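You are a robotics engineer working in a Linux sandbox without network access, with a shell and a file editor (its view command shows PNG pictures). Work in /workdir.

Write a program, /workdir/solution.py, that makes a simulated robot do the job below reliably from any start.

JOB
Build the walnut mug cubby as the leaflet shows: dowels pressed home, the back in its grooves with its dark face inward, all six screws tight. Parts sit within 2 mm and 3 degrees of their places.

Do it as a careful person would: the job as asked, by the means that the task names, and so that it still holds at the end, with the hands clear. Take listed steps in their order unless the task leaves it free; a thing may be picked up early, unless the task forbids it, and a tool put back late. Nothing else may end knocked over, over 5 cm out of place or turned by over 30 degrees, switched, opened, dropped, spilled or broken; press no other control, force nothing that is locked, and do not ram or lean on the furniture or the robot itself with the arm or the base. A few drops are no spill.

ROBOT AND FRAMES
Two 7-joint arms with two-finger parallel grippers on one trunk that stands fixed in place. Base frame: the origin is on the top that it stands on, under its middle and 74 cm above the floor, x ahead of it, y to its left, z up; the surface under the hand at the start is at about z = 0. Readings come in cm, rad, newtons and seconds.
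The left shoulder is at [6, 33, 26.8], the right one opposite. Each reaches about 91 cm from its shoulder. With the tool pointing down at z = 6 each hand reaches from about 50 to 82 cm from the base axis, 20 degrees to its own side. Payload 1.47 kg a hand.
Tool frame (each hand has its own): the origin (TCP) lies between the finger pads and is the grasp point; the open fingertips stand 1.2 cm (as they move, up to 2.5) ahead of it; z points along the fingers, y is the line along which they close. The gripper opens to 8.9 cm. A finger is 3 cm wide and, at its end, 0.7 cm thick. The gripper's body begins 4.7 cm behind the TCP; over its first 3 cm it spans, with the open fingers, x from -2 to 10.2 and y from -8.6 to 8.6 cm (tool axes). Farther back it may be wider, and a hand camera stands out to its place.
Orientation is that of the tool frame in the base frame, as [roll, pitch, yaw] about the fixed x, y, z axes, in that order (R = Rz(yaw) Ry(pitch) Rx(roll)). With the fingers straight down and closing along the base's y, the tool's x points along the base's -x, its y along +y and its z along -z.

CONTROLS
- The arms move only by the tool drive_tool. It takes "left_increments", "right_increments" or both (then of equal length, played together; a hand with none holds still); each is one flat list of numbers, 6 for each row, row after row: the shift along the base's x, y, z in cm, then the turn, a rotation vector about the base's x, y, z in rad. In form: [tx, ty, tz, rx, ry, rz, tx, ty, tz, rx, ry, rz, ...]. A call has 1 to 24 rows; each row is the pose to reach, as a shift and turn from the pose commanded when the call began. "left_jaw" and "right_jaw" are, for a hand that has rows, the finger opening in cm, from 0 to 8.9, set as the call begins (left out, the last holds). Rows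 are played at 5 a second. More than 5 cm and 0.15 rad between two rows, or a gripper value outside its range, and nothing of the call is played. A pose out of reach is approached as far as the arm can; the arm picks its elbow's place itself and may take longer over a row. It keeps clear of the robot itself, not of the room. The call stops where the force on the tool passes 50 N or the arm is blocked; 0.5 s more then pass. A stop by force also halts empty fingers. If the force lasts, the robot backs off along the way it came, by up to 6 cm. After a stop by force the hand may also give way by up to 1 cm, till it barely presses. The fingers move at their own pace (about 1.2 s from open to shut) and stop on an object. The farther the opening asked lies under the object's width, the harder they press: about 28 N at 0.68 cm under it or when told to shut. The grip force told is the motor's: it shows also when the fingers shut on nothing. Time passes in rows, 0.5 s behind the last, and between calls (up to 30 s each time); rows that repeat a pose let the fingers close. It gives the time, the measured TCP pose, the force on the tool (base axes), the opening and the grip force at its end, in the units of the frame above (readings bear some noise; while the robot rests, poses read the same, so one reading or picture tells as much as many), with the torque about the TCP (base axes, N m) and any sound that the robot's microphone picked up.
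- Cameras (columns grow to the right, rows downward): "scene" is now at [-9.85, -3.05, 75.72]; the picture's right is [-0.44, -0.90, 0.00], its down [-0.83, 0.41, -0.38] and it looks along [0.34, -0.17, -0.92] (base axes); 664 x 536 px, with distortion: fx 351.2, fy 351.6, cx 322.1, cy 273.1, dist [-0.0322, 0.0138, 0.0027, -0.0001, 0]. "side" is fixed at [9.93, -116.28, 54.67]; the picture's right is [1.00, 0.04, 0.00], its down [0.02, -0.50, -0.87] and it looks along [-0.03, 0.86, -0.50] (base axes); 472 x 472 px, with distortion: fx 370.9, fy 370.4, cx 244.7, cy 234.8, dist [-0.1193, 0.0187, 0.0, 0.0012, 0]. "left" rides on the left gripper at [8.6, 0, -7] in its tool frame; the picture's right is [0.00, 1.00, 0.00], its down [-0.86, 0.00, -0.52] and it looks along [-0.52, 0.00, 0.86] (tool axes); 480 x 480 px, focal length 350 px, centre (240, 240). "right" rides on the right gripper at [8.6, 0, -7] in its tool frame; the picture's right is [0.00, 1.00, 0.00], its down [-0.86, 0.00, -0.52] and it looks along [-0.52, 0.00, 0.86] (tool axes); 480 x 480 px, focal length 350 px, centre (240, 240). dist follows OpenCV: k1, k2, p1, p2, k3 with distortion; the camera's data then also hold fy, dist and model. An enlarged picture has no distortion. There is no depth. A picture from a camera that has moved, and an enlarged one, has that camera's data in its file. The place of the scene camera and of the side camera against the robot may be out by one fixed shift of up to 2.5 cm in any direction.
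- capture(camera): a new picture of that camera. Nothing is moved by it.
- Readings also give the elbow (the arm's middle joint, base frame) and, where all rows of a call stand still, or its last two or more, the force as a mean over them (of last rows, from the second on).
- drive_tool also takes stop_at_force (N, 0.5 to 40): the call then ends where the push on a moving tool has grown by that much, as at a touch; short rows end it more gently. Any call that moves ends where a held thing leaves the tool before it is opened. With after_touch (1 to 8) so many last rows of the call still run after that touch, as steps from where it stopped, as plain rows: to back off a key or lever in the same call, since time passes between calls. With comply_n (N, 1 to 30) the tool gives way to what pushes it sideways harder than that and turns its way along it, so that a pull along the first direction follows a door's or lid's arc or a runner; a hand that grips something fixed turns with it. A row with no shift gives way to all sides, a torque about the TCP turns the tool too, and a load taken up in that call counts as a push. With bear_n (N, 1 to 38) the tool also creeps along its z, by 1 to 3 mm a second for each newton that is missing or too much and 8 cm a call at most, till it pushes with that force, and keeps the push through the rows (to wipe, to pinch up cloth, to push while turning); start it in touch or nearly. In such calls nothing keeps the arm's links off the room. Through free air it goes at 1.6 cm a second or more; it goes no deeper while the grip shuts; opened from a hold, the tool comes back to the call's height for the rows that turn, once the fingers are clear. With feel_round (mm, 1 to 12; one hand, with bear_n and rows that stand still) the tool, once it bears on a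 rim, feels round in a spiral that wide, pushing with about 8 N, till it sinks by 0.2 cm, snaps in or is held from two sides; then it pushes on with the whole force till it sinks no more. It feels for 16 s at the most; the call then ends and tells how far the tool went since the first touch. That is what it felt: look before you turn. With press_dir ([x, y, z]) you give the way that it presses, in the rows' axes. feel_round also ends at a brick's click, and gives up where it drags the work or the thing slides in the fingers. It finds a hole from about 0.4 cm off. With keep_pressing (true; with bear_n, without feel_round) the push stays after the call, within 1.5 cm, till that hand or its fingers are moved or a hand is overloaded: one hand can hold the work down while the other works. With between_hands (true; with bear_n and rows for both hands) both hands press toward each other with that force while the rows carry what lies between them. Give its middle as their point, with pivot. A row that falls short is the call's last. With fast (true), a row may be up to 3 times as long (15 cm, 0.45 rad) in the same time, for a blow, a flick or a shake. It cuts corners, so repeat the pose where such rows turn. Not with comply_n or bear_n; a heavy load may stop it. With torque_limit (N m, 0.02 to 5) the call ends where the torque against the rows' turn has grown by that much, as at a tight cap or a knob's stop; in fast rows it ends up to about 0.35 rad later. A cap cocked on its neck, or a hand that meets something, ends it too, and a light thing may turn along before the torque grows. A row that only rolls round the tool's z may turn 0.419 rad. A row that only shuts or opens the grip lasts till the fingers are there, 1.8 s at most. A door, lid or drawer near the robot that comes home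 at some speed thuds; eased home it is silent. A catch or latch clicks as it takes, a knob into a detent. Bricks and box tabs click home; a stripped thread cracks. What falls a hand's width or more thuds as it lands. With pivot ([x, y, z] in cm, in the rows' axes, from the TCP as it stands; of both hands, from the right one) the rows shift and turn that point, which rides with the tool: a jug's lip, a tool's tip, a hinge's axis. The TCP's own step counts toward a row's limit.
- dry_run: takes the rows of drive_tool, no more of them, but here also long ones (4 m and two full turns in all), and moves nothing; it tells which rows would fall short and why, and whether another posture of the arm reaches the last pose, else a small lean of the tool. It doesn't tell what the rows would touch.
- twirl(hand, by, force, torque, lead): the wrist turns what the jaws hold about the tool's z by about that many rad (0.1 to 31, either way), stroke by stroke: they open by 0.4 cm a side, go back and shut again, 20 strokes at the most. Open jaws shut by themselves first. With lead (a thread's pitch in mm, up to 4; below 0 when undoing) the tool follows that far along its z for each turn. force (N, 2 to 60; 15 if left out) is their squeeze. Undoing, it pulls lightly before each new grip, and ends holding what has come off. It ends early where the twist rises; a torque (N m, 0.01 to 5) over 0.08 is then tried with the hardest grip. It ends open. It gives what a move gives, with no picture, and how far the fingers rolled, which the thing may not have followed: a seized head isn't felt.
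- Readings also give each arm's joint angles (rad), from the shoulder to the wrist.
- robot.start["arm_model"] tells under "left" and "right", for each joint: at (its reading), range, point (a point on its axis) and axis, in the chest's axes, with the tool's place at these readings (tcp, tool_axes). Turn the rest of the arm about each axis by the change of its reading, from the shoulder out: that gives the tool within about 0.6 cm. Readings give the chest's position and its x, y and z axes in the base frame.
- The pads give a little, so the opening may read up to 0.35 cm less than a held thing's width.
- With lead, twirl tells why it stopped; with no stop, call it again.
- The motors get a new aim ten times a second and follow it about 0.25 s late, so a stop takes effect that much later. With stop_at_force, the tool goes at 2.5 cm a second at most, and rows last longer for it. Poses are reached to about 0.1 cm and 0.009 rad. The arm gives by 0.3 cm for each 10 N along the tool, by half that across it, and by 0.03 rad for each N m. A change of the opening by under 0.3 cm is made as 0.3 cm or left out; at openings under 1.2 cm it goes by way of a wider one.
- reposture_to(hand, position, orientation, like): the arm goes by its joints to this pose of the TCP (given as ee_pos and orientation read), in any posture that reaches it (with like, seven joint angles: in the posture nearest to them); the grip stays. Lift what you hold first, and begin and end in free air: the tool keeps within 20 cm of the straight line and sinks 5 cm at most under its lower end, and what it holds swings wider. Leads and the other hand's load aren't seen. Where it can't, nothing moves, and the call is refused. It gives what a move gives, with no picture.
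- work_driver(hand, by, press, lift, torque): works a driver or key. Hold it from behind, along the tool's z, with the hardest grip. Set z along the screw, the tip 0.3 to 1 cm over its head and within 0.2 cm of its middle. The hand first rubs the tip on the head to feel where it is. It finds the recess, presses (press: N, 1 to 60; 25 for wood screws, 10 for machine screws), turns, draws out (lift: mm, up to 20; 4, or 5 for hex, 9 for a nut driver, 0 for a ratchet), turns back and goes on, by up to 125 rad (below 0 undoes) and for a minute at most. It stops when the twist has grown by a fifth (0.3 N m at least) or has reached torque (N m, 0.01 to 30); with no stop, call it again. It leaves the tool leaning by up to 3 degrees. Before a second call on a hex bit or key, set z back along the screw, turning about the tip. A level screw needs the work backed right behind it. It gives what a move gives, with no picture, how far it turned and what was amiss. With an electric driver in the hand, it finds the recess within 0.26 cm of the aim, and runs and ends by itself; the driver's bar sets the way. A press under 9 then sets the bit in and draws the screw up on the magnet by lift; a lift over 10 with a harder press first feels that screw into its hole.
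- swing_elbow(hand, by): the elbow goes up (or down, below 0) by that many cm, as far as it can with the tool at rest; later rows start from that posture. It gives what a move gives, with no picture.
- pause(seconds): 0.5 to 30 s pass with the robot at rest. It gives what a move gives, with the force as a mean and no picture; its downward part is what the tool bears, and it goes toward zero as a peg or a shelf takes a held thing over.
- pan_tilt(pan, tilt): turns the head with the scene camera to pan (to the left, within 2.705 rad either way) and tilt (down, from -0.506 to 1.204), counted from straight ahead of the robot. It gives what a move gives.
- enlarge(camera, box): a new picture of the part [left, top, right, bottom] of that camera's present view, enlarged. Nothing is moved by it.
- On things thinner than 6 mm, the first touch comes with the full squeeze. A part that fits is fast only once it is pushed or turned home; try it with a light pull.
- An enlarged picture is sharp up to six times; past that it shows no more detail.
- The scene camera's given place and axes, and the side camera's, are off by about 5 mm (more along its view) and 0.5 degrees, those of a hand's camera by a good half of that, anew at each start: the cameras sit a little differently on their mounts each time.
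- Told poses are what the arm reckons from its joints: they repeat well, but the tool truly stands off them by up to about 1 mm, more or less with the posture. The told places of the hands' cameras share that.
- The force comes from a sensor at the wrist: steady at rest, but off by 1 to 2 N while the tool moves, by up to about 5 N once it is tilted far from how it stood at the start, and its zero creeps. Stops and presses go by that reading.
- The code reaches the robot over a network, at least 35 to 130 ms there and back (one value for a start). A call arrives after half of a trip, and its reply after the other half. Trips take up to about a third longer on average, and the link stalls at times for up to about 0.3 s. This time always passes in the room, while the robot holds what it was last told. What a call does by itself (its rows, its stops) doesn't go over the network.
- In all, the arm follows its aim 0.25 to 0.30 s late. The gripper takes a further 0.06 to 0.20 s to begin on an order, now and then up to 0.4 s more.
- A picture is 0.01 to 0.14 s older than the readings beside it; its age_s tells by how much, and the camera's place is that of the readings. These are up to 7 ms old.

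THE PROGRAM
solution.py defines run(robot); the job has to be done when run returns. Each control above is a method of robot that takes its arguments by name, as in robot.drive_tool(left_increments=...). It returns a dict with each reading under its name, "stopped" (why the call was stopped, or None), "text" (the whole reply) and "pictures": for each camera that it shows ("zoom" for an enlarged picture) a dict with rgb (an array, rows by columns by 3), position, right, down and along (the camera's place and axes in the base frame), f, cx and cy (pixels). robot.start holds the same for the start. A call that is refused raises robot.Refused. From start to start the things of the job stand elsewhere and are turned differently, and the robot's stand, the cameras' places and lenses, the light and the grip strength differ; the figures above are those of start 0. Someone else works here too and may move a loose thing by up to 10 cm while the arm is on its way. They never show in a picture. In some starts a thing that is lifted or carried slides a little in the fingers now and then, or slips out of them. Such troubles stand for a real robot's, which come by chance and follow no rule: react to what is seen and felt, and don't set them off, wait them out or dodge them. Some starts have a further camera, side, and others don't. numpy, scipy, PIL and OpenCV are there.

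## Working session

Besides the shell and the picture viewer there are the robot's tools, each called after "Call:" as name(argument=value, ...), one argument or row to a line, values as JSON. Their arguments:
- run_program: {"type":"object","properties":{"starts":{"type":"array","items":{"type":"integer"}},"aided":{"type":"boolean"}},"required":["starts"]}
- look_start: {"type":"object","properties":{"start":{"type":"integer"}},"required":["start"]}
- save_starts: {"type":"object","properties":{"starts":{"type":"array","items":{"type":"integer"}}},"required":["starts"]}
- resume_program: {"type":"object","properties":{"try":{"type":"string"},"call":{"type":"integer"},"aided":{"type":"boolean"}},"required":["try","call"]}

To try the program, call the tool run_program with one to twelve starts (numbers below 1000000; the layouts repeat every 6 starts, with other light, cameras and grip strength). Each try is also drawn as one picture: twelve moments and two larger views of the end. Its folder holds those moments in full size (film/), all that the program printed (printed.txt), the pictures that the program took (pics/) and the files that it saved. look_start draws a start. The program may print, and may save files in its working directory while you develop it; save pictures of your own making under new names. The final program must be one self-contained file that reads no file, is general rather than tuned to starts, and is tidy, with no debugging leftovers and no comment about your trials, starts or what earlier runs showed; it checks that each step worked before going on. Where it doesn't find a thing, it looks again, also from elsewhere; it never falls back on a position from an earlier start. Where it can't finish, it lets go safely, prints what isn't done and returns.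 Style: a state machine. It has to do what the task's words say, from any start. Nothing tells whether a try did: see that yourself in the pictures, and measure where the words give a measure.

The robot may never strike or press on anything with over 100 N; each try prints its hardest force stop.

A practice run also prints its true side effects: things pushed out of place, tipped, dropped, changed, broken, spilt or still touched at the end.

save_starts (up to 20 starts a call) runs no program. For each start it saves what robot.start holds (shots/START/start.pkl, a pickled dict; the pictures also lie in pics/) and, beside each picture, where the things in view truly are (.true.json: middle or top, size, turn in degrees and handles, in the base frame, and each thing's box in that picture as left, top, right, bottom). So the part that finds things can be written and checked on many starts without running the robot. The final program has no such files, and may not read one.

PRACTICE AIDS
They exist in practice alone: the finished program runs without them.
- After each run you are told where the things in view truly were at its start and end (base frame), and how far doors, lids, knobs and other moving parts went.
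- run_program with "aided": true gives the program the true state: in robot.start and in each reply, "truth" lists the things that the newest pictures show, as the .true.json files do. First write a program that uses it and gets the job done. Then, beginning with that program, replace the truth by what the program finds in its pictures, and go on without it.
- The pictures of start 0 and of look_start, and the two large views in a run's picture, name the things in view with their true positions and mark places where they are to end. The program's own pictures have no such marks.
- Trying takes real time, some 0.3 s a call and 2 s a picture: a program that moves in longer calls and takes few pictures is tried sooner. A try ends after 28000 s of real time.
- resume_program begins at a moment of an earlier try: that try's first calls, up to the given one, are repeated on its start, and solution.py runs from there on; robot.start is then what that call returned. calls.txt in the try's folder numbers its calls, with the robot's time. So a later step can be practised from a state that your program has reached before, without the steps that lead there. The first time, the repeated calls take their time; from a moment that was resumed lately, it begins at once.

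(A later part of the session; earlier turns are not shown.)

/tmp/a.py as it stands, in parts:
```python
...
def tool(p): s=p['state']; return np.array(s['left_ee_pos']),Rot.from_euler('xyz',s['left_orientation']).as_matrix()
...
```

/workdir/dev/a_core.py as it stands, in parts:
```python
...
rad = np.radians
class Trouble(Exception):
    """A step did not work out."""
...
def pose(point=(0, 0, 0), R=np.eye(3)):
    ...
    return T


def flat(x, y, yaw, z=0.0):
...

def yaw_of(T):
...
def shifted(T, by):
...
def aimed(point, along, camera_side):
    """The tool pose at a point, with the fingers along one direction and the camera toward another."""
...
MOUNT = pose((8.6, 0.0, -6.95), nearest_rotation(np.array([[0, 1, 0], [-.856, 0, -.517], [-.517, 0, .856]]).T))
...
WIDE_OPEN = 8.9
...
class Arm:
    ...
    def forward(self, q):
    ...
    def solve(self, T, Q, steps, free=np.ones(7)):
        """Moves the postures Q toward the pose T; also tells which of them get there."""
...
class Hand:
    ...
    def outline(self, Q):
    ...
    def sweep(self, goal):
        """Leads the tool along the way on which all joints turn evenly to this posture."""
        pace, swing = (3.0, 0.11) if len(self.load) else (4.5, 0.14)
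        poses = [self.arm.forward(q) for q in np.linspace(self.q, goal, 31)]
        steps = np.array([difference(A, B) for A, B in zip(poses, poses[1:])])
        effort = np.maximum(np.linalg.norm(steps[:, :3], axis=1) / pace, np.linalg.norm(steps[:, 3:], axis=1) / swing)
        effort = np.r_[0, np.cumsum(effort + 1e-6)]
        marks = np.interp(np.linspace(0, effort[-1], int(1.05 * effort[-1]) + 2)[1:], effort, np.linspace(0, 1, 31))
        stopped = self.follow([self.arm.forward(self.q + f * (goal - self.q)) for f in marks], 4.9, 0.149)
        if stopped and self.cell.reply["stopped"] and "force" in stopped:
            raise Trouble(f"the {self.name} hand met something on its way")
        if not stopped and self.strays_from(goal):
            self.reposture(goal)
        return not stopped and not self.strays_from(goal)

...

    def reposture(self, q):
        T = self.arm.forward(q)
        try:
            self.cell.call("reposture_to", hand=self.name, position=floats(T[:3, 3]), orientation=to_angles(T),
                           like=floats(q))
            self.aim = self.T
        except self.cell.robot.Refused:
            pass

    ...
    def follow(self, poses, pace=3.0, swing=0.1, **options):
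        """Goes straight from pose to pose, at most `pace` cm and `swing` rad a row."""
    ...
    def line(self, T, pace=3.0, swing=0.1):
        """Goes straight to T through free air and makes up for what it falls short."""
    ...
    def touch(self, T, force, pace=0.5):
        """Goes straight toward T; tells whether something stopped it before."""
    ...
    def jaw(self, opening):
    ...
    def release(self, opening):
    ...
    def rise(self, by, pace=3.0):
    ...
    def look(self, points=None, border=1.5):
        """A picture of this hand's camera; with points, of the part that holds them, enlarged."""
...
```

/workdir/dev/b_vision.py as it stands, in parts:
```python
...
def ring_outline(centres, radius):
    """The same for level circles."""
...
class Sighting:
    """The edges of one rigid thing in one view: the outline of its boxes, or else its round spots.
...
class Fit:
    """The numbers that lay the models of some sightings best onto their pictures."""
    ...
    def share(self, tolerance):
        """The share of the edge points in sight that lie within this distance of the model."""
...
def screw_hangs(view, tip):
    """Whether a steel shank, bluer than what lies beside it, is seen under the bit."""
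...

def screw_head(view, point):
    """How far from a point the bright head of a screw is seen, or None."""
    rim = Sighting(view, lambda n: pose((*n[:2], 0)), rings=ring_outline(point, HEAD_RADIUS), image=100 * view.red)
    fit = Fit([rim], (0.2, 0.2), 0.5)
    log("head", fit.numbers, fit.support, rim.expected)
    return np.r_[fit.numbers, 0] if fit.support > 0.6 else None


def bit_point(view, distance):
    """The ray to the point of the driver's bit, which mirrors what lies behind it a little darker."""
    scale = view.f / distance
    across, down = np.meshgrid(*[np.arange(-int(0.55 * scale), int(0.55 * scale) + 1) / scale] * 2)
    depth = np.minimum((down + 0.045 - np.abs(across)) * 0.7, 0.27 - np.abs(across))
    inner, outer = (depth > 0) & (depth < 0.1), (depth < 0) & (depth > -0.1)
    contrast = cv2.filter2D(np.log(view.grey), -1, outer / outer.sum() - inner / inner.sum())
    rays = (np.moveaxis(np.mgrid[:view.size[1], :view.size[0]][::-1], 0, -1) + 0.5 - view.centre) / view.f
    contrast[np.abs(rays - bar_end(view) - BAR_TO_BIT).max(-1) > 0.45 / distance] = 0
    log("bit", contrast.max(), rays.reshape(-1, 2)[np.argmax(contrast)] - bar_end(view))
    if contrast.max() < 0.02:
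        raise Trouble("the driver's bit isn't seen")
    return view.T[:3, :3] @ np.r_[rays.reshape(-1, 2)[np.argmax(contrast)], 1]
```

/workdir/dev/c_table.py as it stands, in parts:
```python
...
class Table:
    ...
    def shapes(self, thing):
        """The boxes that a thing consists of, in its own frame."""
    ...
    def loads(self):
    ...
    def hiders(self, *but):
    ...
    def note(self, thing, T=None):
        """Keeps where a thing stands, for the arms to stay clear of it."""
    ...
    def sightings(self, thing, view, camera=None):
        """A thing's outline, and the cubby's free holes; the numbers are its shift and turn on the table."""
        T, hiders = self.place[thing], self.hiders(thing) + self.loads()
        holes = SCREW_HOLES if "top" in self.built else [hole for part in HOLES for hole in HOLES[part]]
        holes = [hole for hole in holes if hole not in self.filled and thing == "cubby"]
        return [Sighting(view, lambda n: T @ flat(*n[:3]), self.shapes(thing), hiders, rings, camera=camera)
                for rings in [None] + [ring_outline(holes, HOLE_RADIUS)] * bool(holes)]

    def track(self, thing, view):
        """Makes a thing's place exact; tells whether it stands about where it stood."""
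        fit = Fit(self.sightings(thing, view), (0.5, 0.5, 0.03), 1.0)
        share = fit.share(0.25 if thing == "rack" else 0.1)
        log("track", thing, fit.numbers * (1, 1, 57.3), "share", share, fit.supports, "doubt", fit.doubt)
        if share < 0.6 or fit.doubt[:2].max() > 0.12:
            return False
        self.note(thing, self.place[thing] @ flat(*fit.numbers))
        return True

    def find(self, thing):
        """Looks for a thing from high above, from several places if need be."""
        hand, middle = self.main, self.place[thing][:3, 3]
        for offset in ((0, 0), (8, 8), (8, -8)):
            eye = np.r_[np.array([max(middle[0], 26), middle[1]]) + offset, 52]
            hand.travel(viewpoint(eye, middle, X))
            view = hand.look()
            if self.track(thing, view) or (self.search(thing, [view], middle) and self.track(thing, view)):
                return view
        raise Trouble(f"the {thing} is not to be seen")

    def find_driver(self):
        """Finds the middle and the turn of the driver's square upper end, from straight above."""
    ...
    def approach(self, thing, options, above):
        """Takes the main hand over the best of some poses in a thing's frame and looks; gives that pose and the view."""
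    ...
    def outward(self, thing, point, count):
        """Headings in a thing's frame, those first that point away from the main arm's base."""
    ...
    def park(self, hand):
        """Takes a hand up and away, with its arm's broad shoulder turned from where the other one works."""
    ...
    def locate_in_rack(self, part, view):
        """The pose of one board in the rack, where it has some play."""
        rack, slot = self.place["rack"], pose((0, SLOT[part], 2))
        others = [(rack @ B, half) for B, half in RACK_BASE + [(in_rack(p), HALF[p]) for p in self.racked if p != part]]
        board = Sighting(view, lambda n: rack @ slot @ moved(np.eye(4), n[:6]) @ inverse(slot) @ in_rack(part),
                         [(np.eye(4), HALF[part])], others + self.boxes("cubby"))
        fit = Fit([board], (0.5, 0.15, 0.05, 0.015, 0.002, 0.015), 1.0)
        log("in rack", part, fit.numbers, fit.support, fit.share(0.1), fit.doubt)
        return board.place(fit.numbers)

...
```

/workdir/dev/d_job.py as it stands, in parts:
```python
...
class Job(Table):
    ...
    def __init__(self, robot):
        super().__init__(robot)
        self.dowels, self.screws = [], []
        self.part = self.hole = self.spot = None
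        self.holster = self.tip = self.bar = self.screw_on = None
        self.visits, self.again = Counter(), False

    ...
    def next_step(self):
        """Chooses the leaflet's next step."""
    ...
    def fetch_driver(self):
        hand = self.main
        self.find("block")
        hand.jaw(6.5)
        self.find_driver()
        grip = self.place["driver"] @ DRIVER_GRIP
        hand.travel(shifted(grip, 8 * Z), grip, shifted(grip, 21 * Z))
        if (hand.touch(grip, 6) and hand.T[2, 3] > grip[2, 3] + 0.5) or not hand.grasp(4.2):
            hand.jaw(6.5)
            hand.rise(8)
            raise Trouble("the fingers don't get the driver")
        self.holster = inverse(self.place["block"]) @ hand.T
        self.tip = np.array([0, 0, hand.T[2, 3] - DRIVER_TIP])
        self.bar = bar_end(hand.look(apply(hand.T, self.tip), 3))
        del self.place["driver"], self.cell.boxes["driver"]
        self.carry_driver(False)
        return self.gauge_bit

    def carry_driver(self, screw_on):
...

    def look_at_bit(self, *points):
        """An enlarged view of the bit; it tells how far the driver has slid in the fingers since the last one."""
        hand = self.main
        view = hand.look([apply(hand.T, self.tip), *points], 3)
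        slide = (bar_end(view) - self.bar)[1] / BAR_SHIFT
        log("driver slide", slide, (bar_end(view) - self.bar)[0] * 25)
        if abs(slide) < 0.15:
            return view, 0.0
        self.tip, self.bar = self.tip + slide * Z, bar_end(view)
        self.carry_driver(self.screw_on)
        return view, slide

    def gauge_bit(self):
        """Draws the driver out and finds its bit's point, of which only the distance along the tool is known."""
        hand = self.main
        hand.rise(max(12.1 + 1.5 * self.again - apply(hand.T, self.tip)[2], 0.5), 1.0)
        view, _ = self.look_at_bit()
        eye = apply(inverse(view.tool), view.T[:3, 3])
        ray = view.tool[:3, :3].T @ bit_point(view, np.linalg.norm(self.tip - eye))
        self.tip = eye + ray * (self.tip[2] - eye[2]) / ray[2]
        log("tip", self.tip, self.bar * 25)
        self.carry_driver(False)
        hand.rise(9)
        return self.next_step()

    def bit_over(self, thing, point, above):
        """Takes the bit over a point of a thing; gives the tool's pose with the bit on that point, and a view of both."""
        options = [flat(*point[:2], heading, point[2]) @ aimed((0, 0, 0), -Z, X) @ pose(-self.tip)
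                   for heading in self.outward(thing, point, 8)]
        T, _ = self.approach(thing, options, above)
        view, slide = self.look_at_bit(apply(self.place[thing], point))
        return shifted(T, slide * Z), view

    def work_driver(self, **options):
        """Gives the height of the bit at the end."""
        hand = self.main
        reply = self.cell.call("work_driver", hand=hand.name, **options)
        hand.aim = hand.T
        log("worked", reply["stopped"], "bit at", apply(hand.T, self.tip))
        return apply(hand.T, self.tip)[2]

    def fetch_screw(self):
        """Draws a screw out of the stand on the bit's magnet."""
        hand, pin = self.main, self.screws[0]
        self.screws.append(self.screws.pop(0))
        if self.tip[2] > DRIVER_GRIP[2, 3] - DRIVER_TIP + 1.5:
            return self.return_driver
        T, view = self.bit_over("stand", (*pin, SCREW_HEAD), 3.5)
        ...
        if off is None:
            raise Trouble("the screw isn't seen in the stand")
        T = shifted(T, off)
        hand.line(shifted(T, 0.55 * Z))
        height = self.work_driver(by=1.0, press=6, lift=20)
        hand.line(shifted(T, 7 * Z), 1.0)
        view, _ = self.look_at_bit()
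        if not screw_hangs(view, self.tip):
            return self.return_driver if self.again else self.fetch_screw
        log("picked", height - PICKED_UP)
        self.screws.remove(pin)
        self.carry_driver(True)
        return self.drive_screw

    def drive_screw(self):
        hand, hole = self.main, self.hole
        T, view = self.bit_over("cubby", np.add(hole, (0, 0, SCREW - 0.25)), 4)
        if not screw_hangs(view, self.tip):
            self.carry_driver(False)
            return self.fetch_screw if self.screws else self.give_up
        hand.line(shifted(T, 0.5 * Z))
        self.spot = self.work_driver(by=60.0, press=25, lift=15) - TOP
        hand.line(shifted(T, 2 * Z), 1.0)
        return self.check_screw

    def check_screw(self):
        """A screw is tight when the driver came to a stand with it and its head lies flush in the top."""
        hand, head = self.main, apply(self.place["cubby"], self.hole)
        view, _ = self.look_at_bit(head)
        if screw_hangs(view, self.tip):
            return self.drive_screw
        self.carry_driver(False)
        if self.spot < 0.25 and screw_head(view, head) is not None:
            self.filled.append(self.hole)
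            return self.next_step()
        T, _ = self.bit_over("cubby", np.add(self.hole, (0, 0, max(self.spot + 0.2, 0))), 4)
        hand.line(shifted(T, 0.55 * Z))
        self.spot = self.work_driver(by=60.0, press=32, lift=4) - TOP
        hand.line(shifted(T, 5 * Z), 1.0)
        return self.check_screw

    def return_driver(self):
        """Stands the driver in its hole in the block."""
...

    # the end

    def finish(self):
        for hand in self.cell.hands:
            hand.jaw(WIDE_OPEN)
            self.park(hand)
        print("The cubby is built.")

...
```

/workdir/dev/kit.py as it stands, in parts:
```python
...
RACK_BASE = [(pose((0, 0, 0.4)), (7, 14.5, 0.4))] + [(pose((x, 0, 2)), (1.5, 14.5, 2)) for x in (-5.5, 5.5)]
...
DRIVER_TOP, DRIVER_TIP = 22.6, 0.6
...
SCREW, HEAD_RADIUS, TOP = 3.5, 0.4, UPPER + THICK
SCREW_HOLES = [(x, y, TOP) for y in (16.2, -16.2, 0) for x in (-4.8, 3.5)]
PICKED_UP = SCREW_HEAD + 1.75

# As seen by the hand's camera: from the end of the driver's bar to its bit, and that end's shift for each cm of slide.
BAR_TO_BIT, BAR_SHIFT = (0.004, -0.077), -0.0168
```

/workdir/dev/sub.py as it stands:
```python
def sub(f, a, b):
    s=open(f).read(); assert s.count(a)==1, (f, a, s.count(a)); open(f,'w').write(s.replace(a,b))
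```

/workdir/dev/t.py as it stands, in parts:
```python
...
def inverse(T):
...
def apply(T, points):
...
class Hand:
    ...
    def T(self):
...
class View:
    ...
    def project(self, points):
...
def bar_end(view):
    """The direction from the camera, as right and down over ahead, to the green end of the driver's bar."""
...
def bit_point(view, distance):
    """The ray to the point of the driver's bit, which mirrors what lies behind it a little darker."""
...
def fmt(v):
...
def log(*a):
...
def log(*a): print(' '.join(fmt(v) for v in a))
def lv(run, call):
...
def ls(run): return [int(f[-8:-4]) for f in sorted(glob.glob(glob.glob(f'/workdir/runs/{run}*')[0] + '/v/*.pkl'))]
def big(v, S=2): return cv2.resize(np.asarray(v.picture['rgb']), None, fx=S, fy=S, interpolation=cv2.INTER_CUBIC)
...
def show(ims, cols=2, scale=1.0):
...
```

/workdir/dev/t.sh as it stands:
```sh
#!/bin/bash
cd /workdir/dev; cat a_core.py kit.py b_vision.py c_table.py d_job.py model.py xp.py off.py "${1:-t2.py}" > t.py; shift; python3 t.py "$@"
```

View /workdir/pics/m.png

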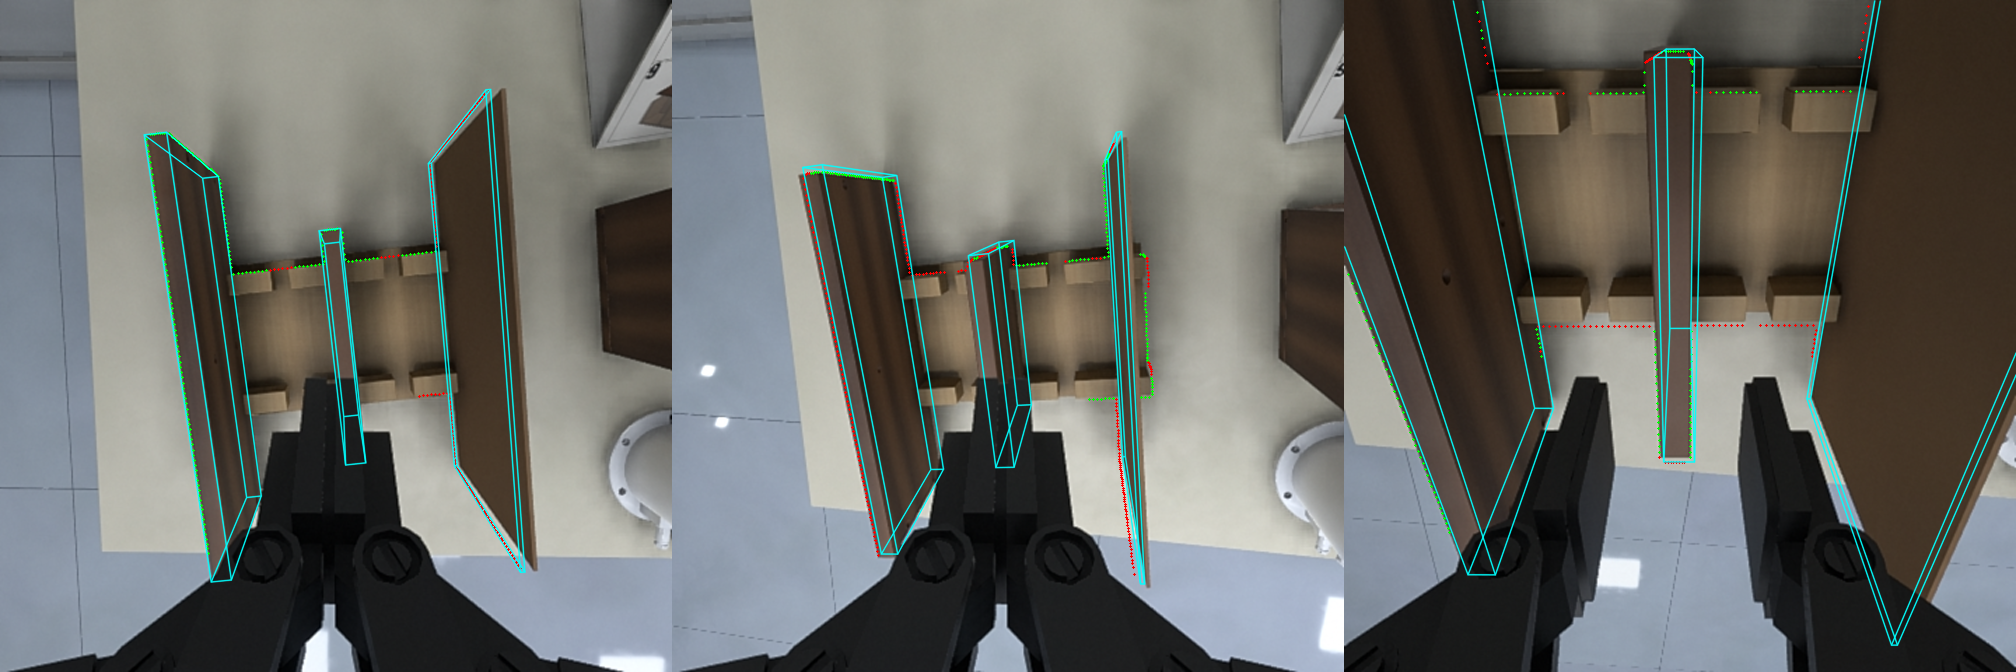

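```bash
cd /workdir/dev; grep -c reposture ../runs/057_start14/calls.txt; grep 'in rack' ../runs/057_start14/log.txt ../runs/055_start7/log.txt | cut -c1-170; cat > t2.py <<'E'
ims=[]
for c in (727,737,742,750,755,763,788,809,830,854,859,865,870,876,881,886):
    v,j=lv('057',c); im=big(v,1).copy()
    eye = apply(inverse(v.tool), v.T[:3, 3])
    p=v.project(apply(v.tool,j.tip)); cv2.circle(im,tuple(int(x) for x in p),2,(0,255,255),-1)
    try:
        ray=v.tool[:3,:3].T@bit_point(v,np.linalg.norm(j.tip-eye)); t=eye+ray*(j.tip[2]-eye[2])/ray[2]
        p=v.project(apply(v.tool,t)); cv2.circle(im,tuple(int(x) for x in p),2,(255,0,0),-1); print(c,j.tip.round(2),t.round(2),bar_end(v).round(4))
    except Trouble as e: print(c,e)
    p=v.project(apply(v.tool,j.tip)).astype(int); s=int(v.f*2.2/27)
    im=cv2.getRectSubPix(im,(2*s,2*s),(float(p[0]),float(p[1]))); ims.append(cv2.resize(im,(320,320)))
show(ims,4,1)
E
./t.sh t2.py
```

```text
51
../runs/057_start14/log.txt:[180 284] in rack left side [ 0.046 -0.092 -0.01  -0.007 -0.001 -0.003] 0.853 0.853 [0.019 0.032 0.034 0.003 0.002 0.002]
../runs/057_start14/log.txt:[326 538] in rack right side [ 0.029 -0.091  0.013 -0.007  0.     0.001] 1 1 [0.018 0.03  0.037 0.002 0.002 0.002]
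../runs/057_start14/log.txt:[485 823] in rack divider [ 0.23  -0.106 -0.035 -0.008  0.     0.001] 0.758 0.836 [0.026 0.029 0.043 0.003 0.002 0.001]
../runs/057_start14/log.txt:[571 994] in rack back [ 0.039 -0.041 -0.    -0.001 -0.    -0.002] 1 1 [0.137 0.029 0.05  0.002 0.002 0.001]
../runs/057_start14/log.txt:[639 1138] in rack top [ 0.019  0.003 -0.003 -0.    -0.     0.001] 1 1 [0.083 0.121 0.049 0.009 0.002 0.001]
../runs/055_start7/log.txt:[119 186] in rack left side [-0.003  0.08  -0.032  0.006  0.001 -0.   ] 0.757 0.875 [0.025 0.034 0.037 0.003 0.002 0.002]
../runs/055_start7/log.txt:[264 443] in rack right side [ 0.032 -0.003  0.007  0.001  0.    -0.002] 0.799 0.925 [0.023 0.035 0.037 0.003 0.002 0.002]
../runs/055_start7/log.txt:[412 708] in rack divider [ 0.047 -0.028  0.01  -0.    -0.001  0.003] 0.929 0.952 [0.024 0.027 0.037 0.003 0.002 0.002]
../runs/055_start7/log.txt:[496 869] in rack back [ 0.15   0.113 -0.001  0.008  0.    -0.002] 0.967 0.975 [0.143 0.026 0.05  0.002 0.002 0.001]
../runs/055_start7/log.txt:[553 995] in rack top [ 0.132  0.    -0.003  0.    -0.    -0.001] 1 1 [0.088 0.121 0.049 0.009 0.002 0.001]
bit 0.375 [ 0.003 -0.067]
727 [ 0.    0.   18.64] [ 0.31 -0.06 18.64] [-0.004 -0.184]
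bit 0.213 [ 0.004 -0.067]
737 [ 0.31 -0.06 18.64] [ 0.29 -0.04 18.64] [-0.004 -0.184]
bit 0.513 [ 0.003 -0.074]
742 [ 0.31 -0.06 18.64] [ 0.4  -0.08 18.64] [-0.005 -0.182]
bit 0.612 [ 0.003 -0.072]
750 [ 0.31 -0.06 18.49] [ 0.43 -0.08 18.49] [-0.005 -0.182]
bit 0.294 [ 0.006 -0.064]
755 [ 0.31 -0.06 18.49] [ 0.2  -0.02 18.49] [-0.005 -0.182]
bit 0.233 [ 0.005 -0.068]
763 [ 0.31 -0.06 18.49] [ 0.3  -0.04 18.49] [-0.005 -0.181]
bit 0.175 [ 0.003 -0.068]
788 [ 0.31 -0.06 18.49] [ 0.26 -0.09 18.49] [-0.005 -0.181]
bit 0.134 [ 0.002 -0.066]
809 [ 0.31 -0.06 18.49] [ 0.22 -0.13 18.49] [-0.006 -0.18 ]
bit 0.205 [ 0.003 -0.067]
830 [ 0.31 -0.06 18.49] [ 0.22 -0.09 18.49] [-0.006 -0.179]
bit 0.247 [ 0.002 -0.066]
854 [ 0.31 -0.06 18.49] [ 0.18 -0.13 18.49] [-0.006 -0.179]
bit 0.244 [ 0.002 -0.068]
859 [ 0.31 -0.06 18.33] [ 0.28 -0.12 18.33] [-0.006 -0.179]
bit 0.249 [ 0.002 -0.066]
865 [ 0.31 -0.06 18.33] [ 0.23 -0.14 18.33] [-0.006 -0.179]
bit 0.451 [ 0.002 -0.069]
870 [ 0.31 -0.06 18.33] [ 0.3  -0.13 18.33] [-0.006 -0.179]
bit 0.718 [ 0.002 -0.067]
876 [ 0.31 -0.06 18.33] [ 0.27 -0.13 18.33] [-0.006 -0.18 ]
bit 0.332 [ 0.002 -0.065]
881 [ 0.31 -0.06 18.33] [ 0.19 -0.12 18.33] [-0.006 -0.179]
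bit 0.379 [ 0.002 -0.065]
886 [ 0.31 -0.06 18.33] [ 0.19 -0.12 18.33] [-0.006 -0.178]
```

View /workdir/pics/m.png

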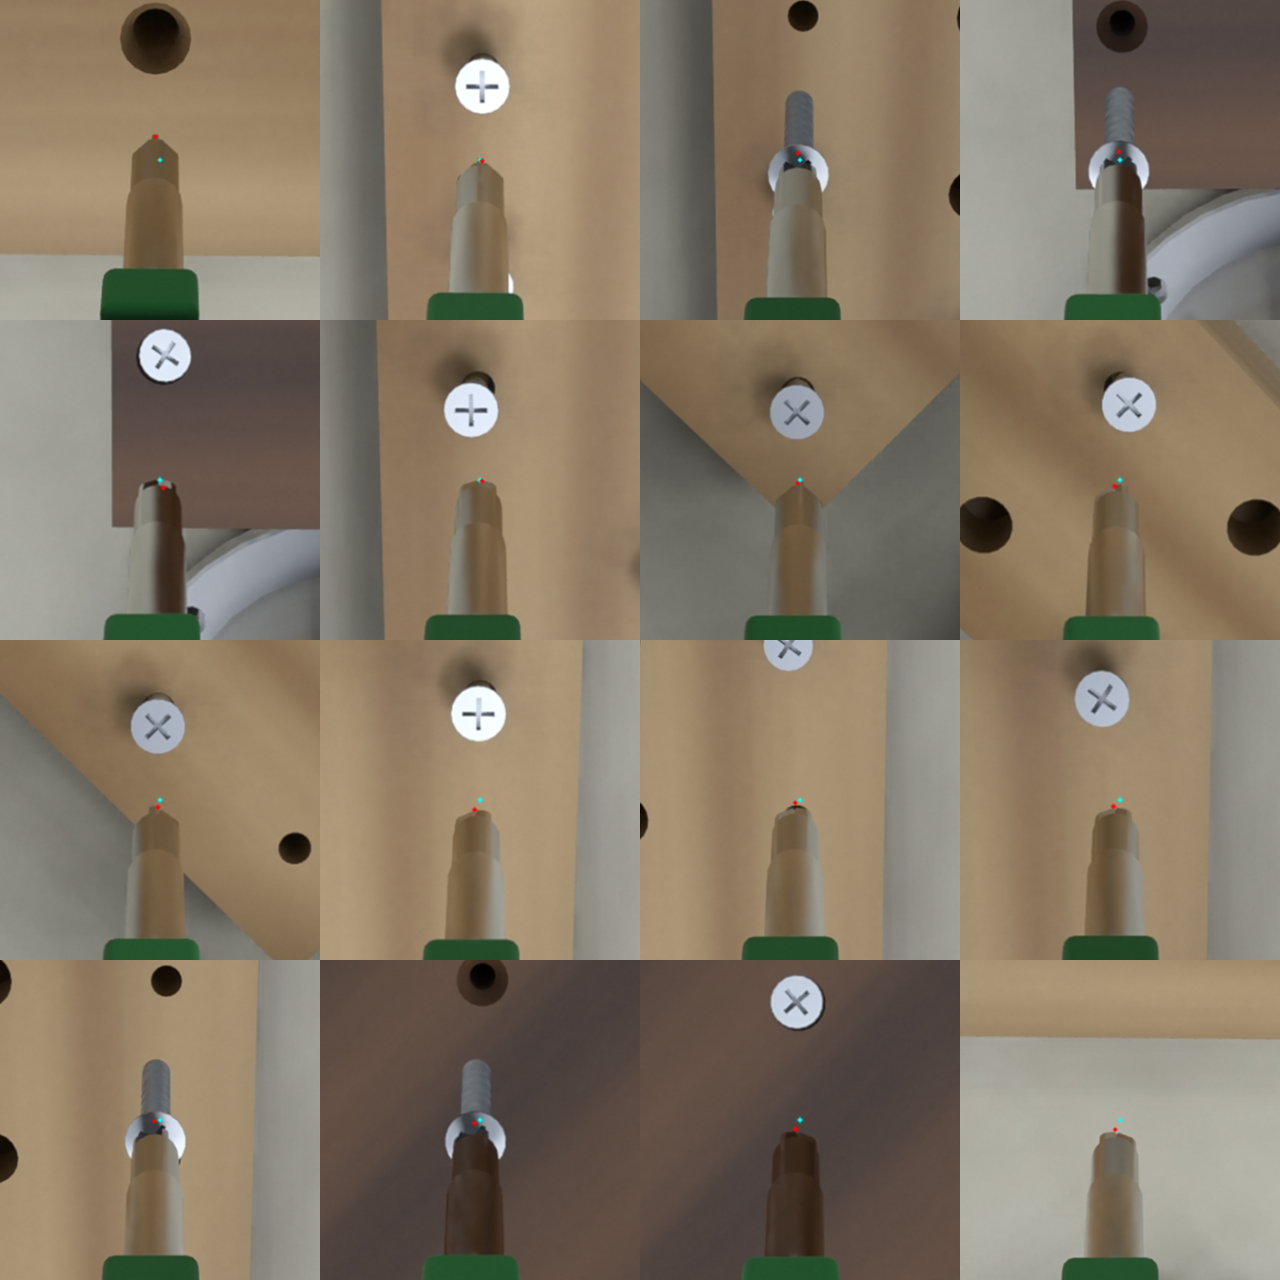

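```bash
cd /workdir/dev; python3 - <<'E'
from sub import sub
s=open('a_core.py').read()
old=s[s.index("        stopped = self.follow([self.arm.forward(self.q + f * (goal - self.q)) for f in marks], 4.9, 0.149)"):s.index("    def reposture(self, q):")]
new='''        rows, drifted = [], self.q
        for k, q in enumerate(self.q + np.outer(marks, goal - self.q), 1):
            rows.append(self.arm.forward(q))
            drifted = self.arm.solve(rows[-1], [drifted], 3)[0][0]
            if k == len(marks) or self.stray(drifted, q) > 1:
                stopped = self.follow(rows, 4.9, 0.149)
                if stopped and "force" in stopped:
                    raise Trouble(f"the {self.name} hand met something on its way")
                if not stopped and self.stray(self.q, q) > (1 if k == len(marks) else 0.7):
                    self.reposture(q)
                if stopped or self.stray(self.q, q) > 1.3:
                    return False
                rows, drifted = [], self.q
        return True

    def stray(self, q, planned):
        """How far a posture is from the planned one with the same pose of the tool, against what does no harm."""
        here, there = self.outline([q, planned])[0]
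        return max(np.linalg.norm(here - there, axis=1).max() / 8, np.abs(q - planned)[3:].max() / 0.6)

'''
sub('a_core.py',old,new)
sub('a_core.py','''        """Leads the tool along the way on which all joints turn evenly to this posture."""''','''        """Leads the tool along the way on which all joints turn evenly to this posture.

        The arm lets its elbow drift as it goes, so the elbow is set right wherever that comes to much."""''')

sub('c_table.py','''        T, hiders = self.place[thing], self.hiders(thing) + self.loads()
        holes''','''        T, hiders, shapes = self.place[thing], self.hiders(thing) + self.loads(), self.shapes(thing)
        if thing == "rack" and "back" in self.racked:  # the thin back may lean in its slot
            B, half = shapes.pop(len(RACK_BASE) + self.racked.index("back"))
            hiders.append((T @ B, np.add(half, (0.8, 0, 0))))
        holes''')
sub('c_table.py','lambda n: T @ flat(*n[:3]), self.shapes(thing), hiders, rings, camera=camera)','lambda n: T @ flat(*n[:3]), shapes, hiders, rings, camera=camera)')
sub('c_table.py','''        if share < 0.6 or fit.doubt''','''        if share < (0.5 if thing == "rack" else 0.6) or fit.doubt''')
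sub('c_table.py','''        fit = Fit([board], (0.5, 0.15, 0.05, 0.015, 0.002, 0.015), 1.0)
        log("in rack", part, fit.numbers, fit.support, fit.share(0.1), fit.doubt)
''','''        fit = Fit([board], (0.5, 0.15, 0.05, 0.03, 0.002, 0.015), 1.3)
        log("in rack", part, fit.numbers, fit.support, fit.share(0.1), fit.doubt)
        if fit.share(0.1) < 0.5:
            raise Trouble(f"the {part} isn't seen in the rack")
''')

sub('kit.py','''# As seen by the hand's camera: from the end of the driver's bar to its bit, and that end's shift for each cm of slide.
BAR_TO_BIT, BAR_SHIFT = (0.004, -0.077), -0.0168
''','''BLOCK_TOP, BLOCK_HOLE = 7.0, 0.55

# As seen by the hand's camera, in rad: from the end of the driver's bar to its bit. When that end is seen to shift,
# the driver has slid along the fingers or tilted between them, and its bit has gone by so many cm for each rad.
BAR_TO_BIT, SLIDE_PER_SHIFT, TILT_PER_SHIFT = (0.004, -0.075), -60, np.array([(0, -35), (33, 0), (0, 0)])
''')
s=open('b_vision.py').read()
old=s[s.index("def screw_head(view, point):"):s.index("def bit_point(view, distance):")]
sub('b_vision.py',old,'''def spot_offset(view, point, radius, image):
    """How far from a point a round spot is seen, which is lower in the image than what is around it; or None."""
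    rim = Sighting(view, lambda n: pose((*n[:2], 0)), rings=ring_outline(point, radius), image=image)
    fit = Fit([rim], (0.2, 0.2), 0.5)
    log("spot", fit.numbers, fit.support, rim.expected)
    return np.r_[fit.numbers, 0] if fit.support > 0.6 else None


def screw_head(view, point):
    return spot_offset(view, point, HEAD_RADIUS, 100 * view.red)


''')
s=open('d_job.py').read()
old=s[s.index("    def look_at_bit(self, *points):"):s.index("    def work_driver(self, **options):")]
sub('d_job.py',old,'''    def look_at_bit(self, *points):
        """An enlarged view of the bit. Between two of them the driver tilts by a little or slides by much."""
        hand = self.main
        view = hand.look([apply(hand.T, self.tip), *points], 3)
        shift, self.bar = bar_end(view) - self.bar, bar_end(view)
        if abs(shift[1]) > 0.004:
            self.tip, shift = self.tip + SLIDE_PER_SHIFT * shift[1] * Z, shift * (1, 0)
        self.tip = self.tip + TILT_PER_SHIFT @ shift
        log("bit at", self.tip, "bar", self.bar * 100)
        self.carry_driver(self.screw_on)
        return view

    def bit_seen(self, view):
        """Where a view shows the bare bit's point, of which the distance along the tool is known."""
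        eye = apply(inverse(view.tool), view.T[:3, 3])
        ray = view.tool[:3, :3].T @ bit_point(view, np.linalg.norm(self.tip - eye))
        return eye + ray * (self.tip[2] - eye[2]) / ray[2]

    def gauge_bit(self):
        """Draws the driver out, and finds its bit's point and the hole that it stood in."""
        hand = self.main
        hand.rise(max(12.1 + 1.5 * self.again - apply(hand.T, self.tip)[2], 0.5), 1.0)
        view = self.look_at_bit()
        self.tip = self.bit_seen(view)
        hole = np.r_[apply(view.tool, self.tip)[:2], BLOCK_TOP]
        off = spot_offset(view, hole, BLOCK_HOLE, view.grey)
        self.holster = inverse(self.place["block"]) @ flat(*(hole if off is None else hole + off)[:2], yaw_of(view.tool))
        log("tip", self.tip, self.holster)
        self.carry_driver(False)
        hand.rise(9)
        return self.next_step()

    def bit_over(self, thing, point, above, headings=None):
        """Takes the bit over a point of a thing; gives the pose that the bit is to have there, and a view of both."""
        to_tool = pose(-self.tip)
        options = [flat(*point[:2], heading, point[2]) @ aimed((0, 0, 0), -Z, X) @ to_tool
                   for heading in headings or self.outward(thing, point, 8)]
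        T, _ = self.approach(thing, options, above)
        return T @ inverse(to_tool), self.look_at_bit(apply(self.place[thing], point))

    def bit_to(self, T, above, pace=3.0):
        self.main.line(shifted(T, above * Z) @ pose(-self.tip), pace)

''')
s=open('d_job.py').read()
old=s[s.index("        T = shifted(T, off)\n        hand.line(shifted(T, 0.55 * Z))"):s.index("    # the end")]
sub('d_job.py',old,'''        T = shifted(T, off)
        self.tip = self.tip + np.clip((self.bit_seen(view) - self.tip) / 2, -0.1, 0.1)
        self.bit_to(T, 0.55)
        longer = self.work_driver(by=1.0, press=6, lift=20) - PICKED_UP
        self.bit_to(T, 7, 1.0)
        if not screw_hangs(self.look_at_bit(), self.tip):
            return self.fetch_screw if self.visits["fetch_screw", len(self.built), len(self.filled)] != 2 else self.return_driver
        log("picked", longer)
        if 0.15 < abs(longer) < 0.8:
            self.tip = self.tip + longer * (self.tip - MOUNT[:3, 3]) / (self.tip - MOUNT[:3, 3])[2]
        self.screws.remove(pin)
        self.carry_driver(True)
        return self.drive_screw

    def drive_screw(self):
        T, view = self.bit_over("cubby", np.add(self.hole, (0, 0, SCREW - 0.25)), 4)
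        if not screw_hangs(view, self.tip):
            self.carry_driver(False)
            return self.fetch_screw if self.screws else self.give_up
        self.bit_to(T, 0.5)
        self.proud = self.work_driver(by=60.0, press=25, lift=15) - TOP
        self.bit_to(T, 2, 1.0)
        return self.check_screw

    def check_screw(self):
        """A screw is tight when the driver came to a stand with it and its head lies flush in the top."""
        head = apply(self.place["cubby"], self.hole)
        view = self.look_at_bit(head)
        if screw_hangs(view, self.tip):
            return self.drive_screw
        self.carry_driver(False)
        if self.proud < 0.2 and screw_head(view, head) is not None:
            self.filled.append(self.hole)
            return self.next_step()
        T, _ = self.bit_over("cubby", np.add(self.hole, (0, 0, max(self.proud + 0.2, 0))), 4)
        self.bit_to(T, 0.55)
        self.proud = self.work_driver(by=60.0, press=32, lift=4) - TOP
        self.bit_to(T, 5, 1.0)
        return self.check_screw

    def return_driver(self):
        """Stands the driver in its hole in the block."""
        hand, hole = self.main, np.r_[self.holster[:2, 3], BLOCK_TOP]
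        T, view = self.bit_over("block", hole, 14, [yaw_of(self.holster)])
        self.bit_to(T, 4)
        view = self.look_at_bit(T[:3, 3])
        self.tip = self.tip + np.clip(self.bit_seen(view) - self.tip, -0.3, 0.3)
        off = spot_offset(view, T[:3, 3], BLOCK_HOLE, view.grey)
        T = T if off is None else shifted(T, off)
        self.bit_to(T, 1)
        home = shifted(T, (DRIVER_TIP - BLOCK_TOP) * Z) @ pose(-self.tip)
        hand.touch(shifted(home, -0.4 * Z), 6, 0.4)
        log("holstered", hand.T[:3, 3] - home[:3, 3], hand.force)
        if hand.T[2, 3] > home[2, 3] + 0.6:
            self.bit_to(T, 14)
            raise Trouble("the driver doesn't go into its hole")
        hand.release(6.5)
        self.tip = None
        self.note("driver", flat(*home[:2, 3], yaw_of(home)))
        hand.rise(9)
        self.find_driver()
        return self.next_step()

''')
sub('d_job.py','''        self.holster = inverse(self.place["block"]) @ hand.T
''','')
sub('d_job.py','self.holster = self.tip = self.bar = self.screw_on = None','self.holster = self.tip = self.bar = self.screw_on = self.proud = None')
sub('d_job.py','''        for hand in self.cell.hands:
            hand.jaw(WIDE_OPEN)
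            self.park(hand)
        print("The cubby is built.")''','''        """A last look from above shows the six heads in the top."""
        self.main.jaw(WIDE_OPEN)
        view = self.find("cubby")
        for hole in SCREW_HOLES:
            if screw_head(view, apply(self.place["cubby"], hole)) is None:
                print(f"The head of the screw at {hole[:2]} isn't seen from here.")
        print("The cubby is built.")''')
sub('c_table.py','''        hand, middle = self.main, self.place[thing][:3, 3]
        for offset in ((0, 0), (8, 8), (8, -8)):
            eye = np.r_[np.array([max(middle[0], 26), middle[1]]) + offset, 52]
''','''        hand, middle = self.main, self.place[thing][:3, 3]
        for offset in ((0, 0), (8, 8), (8, -8)):
            eye = np.r_[np.array([max(middle[0], 26), middle[1]]) + offset, 52 + 6 * ("top" in self.built)]
''')
E
cat > t2.py <<'E'
for r,cs in (('057',None),('055',None)):
  for c in ls(r):
    v,j=lv(r,c)
    if 'rack' in j.place and len(j.built)<6 and np.linalg.norm((v.T-j.place['rack'])[:2,3])<16 and not j.main.held and c>30: print(c,len(j.racked),end=' '); j.track('rack',v)
v,j=lv('057',727); print(spot_offset(v,np.r_[apply(v.tool,(.31,-.06,18.64))[:2],7],.55,v.grey), fmt(j.place['block']))
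v,j=lv('055',659); print(spot_offset(v,np.r_[apply(v.tool,(.12,-.01,18.73))[:2],7],.55,v.grey), fmt(j.place['block']))
E
./t.sh t2.py
```

```text
176 5 track rack [-0.575 -0.045  0.598] share 0.935 [0.907] doubt [0.017 0.011 0.001]
180 5 track rack [0.019 0.021 0.3  ] share 0.871 [0.711] doubt [0.008 0.008 0.001]
322 4 track rack [-0.033 -0.067 -0.206] share 0.949 [0.935] doubt [0.017 0.011 0.001]
326 4 track rack [-0.058 -0.008  0.195] share 0.814 [0.718] doubt [0.009 0.008 0.001]
475 3 track rack [ 0.001 -0.091 -0.028] share 0.945 [0.931] doubt [0.023 0.015 0.001]
478 3 track rack [-0.406  0.472 -0.557] share 0.656 [0.599] doubt [0.024 0.02  0.002]
481 3 track rack [-0.462  0.464  0.178] share 0.737 [0.646] doubt [0.019 0.013 0.001]
485 3 track rack [-0.129  0.273  0.401] share 0.78 [0.532] doubt [0.014 0.009 0.001]
566 2 track rack [ 0.279 -0.068  0.109] share 0.926 [0.906] doubt [0.025 0.016 0.001]
571 2 track rack [-0.     0.802 -0.092] share 0.9 [0.74] doubt [0.01  0.021 0.001]
635 1 track rack [ 0.089  0.721 -0.185] share 0.909 [0.851] doubt [0.02  0.011 0.001]
639 1 track rack [-0.043  0.058 -0.035] share 0.892 [0.841] doubt [0.01  0.009 0.001]
115 5 track rack [ 0.651 -0.444 -0.252] share 0.936 [0.92] doubt [0.016 0.011 0.001]
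119 5 track rack [ 0.011 -0.016  0.303] share 0.876 [0.71] doubt [0.01  0.006 0.001]
260 4 track rack [-0.041 -0.031 -0.175] share 0.931 [0.891] doubt [0.016 0.01  0.001]
264 4 track rack [0.042 0.016 0.086] share 0.86 [0.688] doubt [0.01  0.007 0.001]
408 3 track rack [-0.056 -0.005 -0.055] share 0.862 [0.821] doubt [0.024 0.011 0.001]
412 3 track rack [-0.003 -0.04   0.035] share 0.728 [0.667] doubt [0.012 0.007 0.001]
491 2 track rack [-0.003 -0.038  0.156] share 0.82 [0.794] doubt [0.025 0.012 0.001]
496 2 track rack [-0.285 -0.12   0.033] share 0.874 [0.73] doubt [0.011 0.022 0.001]
549 1 track rack [ 0.158 -0.187 -0.146] share 0.729 [0.712] doubt [0.023 0.01  0.001]
553 1 track rack [-0.163  0.045 -0.006] share 0.885 [0.534] doubt [0.015 0.009 0.001]
spot [-0.05   0.025] 0.812 16
[-0.05   0.025  0.   ] (30.92 -14.94 0.00 | 0.02)
spot [ 0.024 -0.024] 0.812 16
[ 0.024 -0.024  0.   ] (30.97 -10.04 0.00 | -0.05)
```

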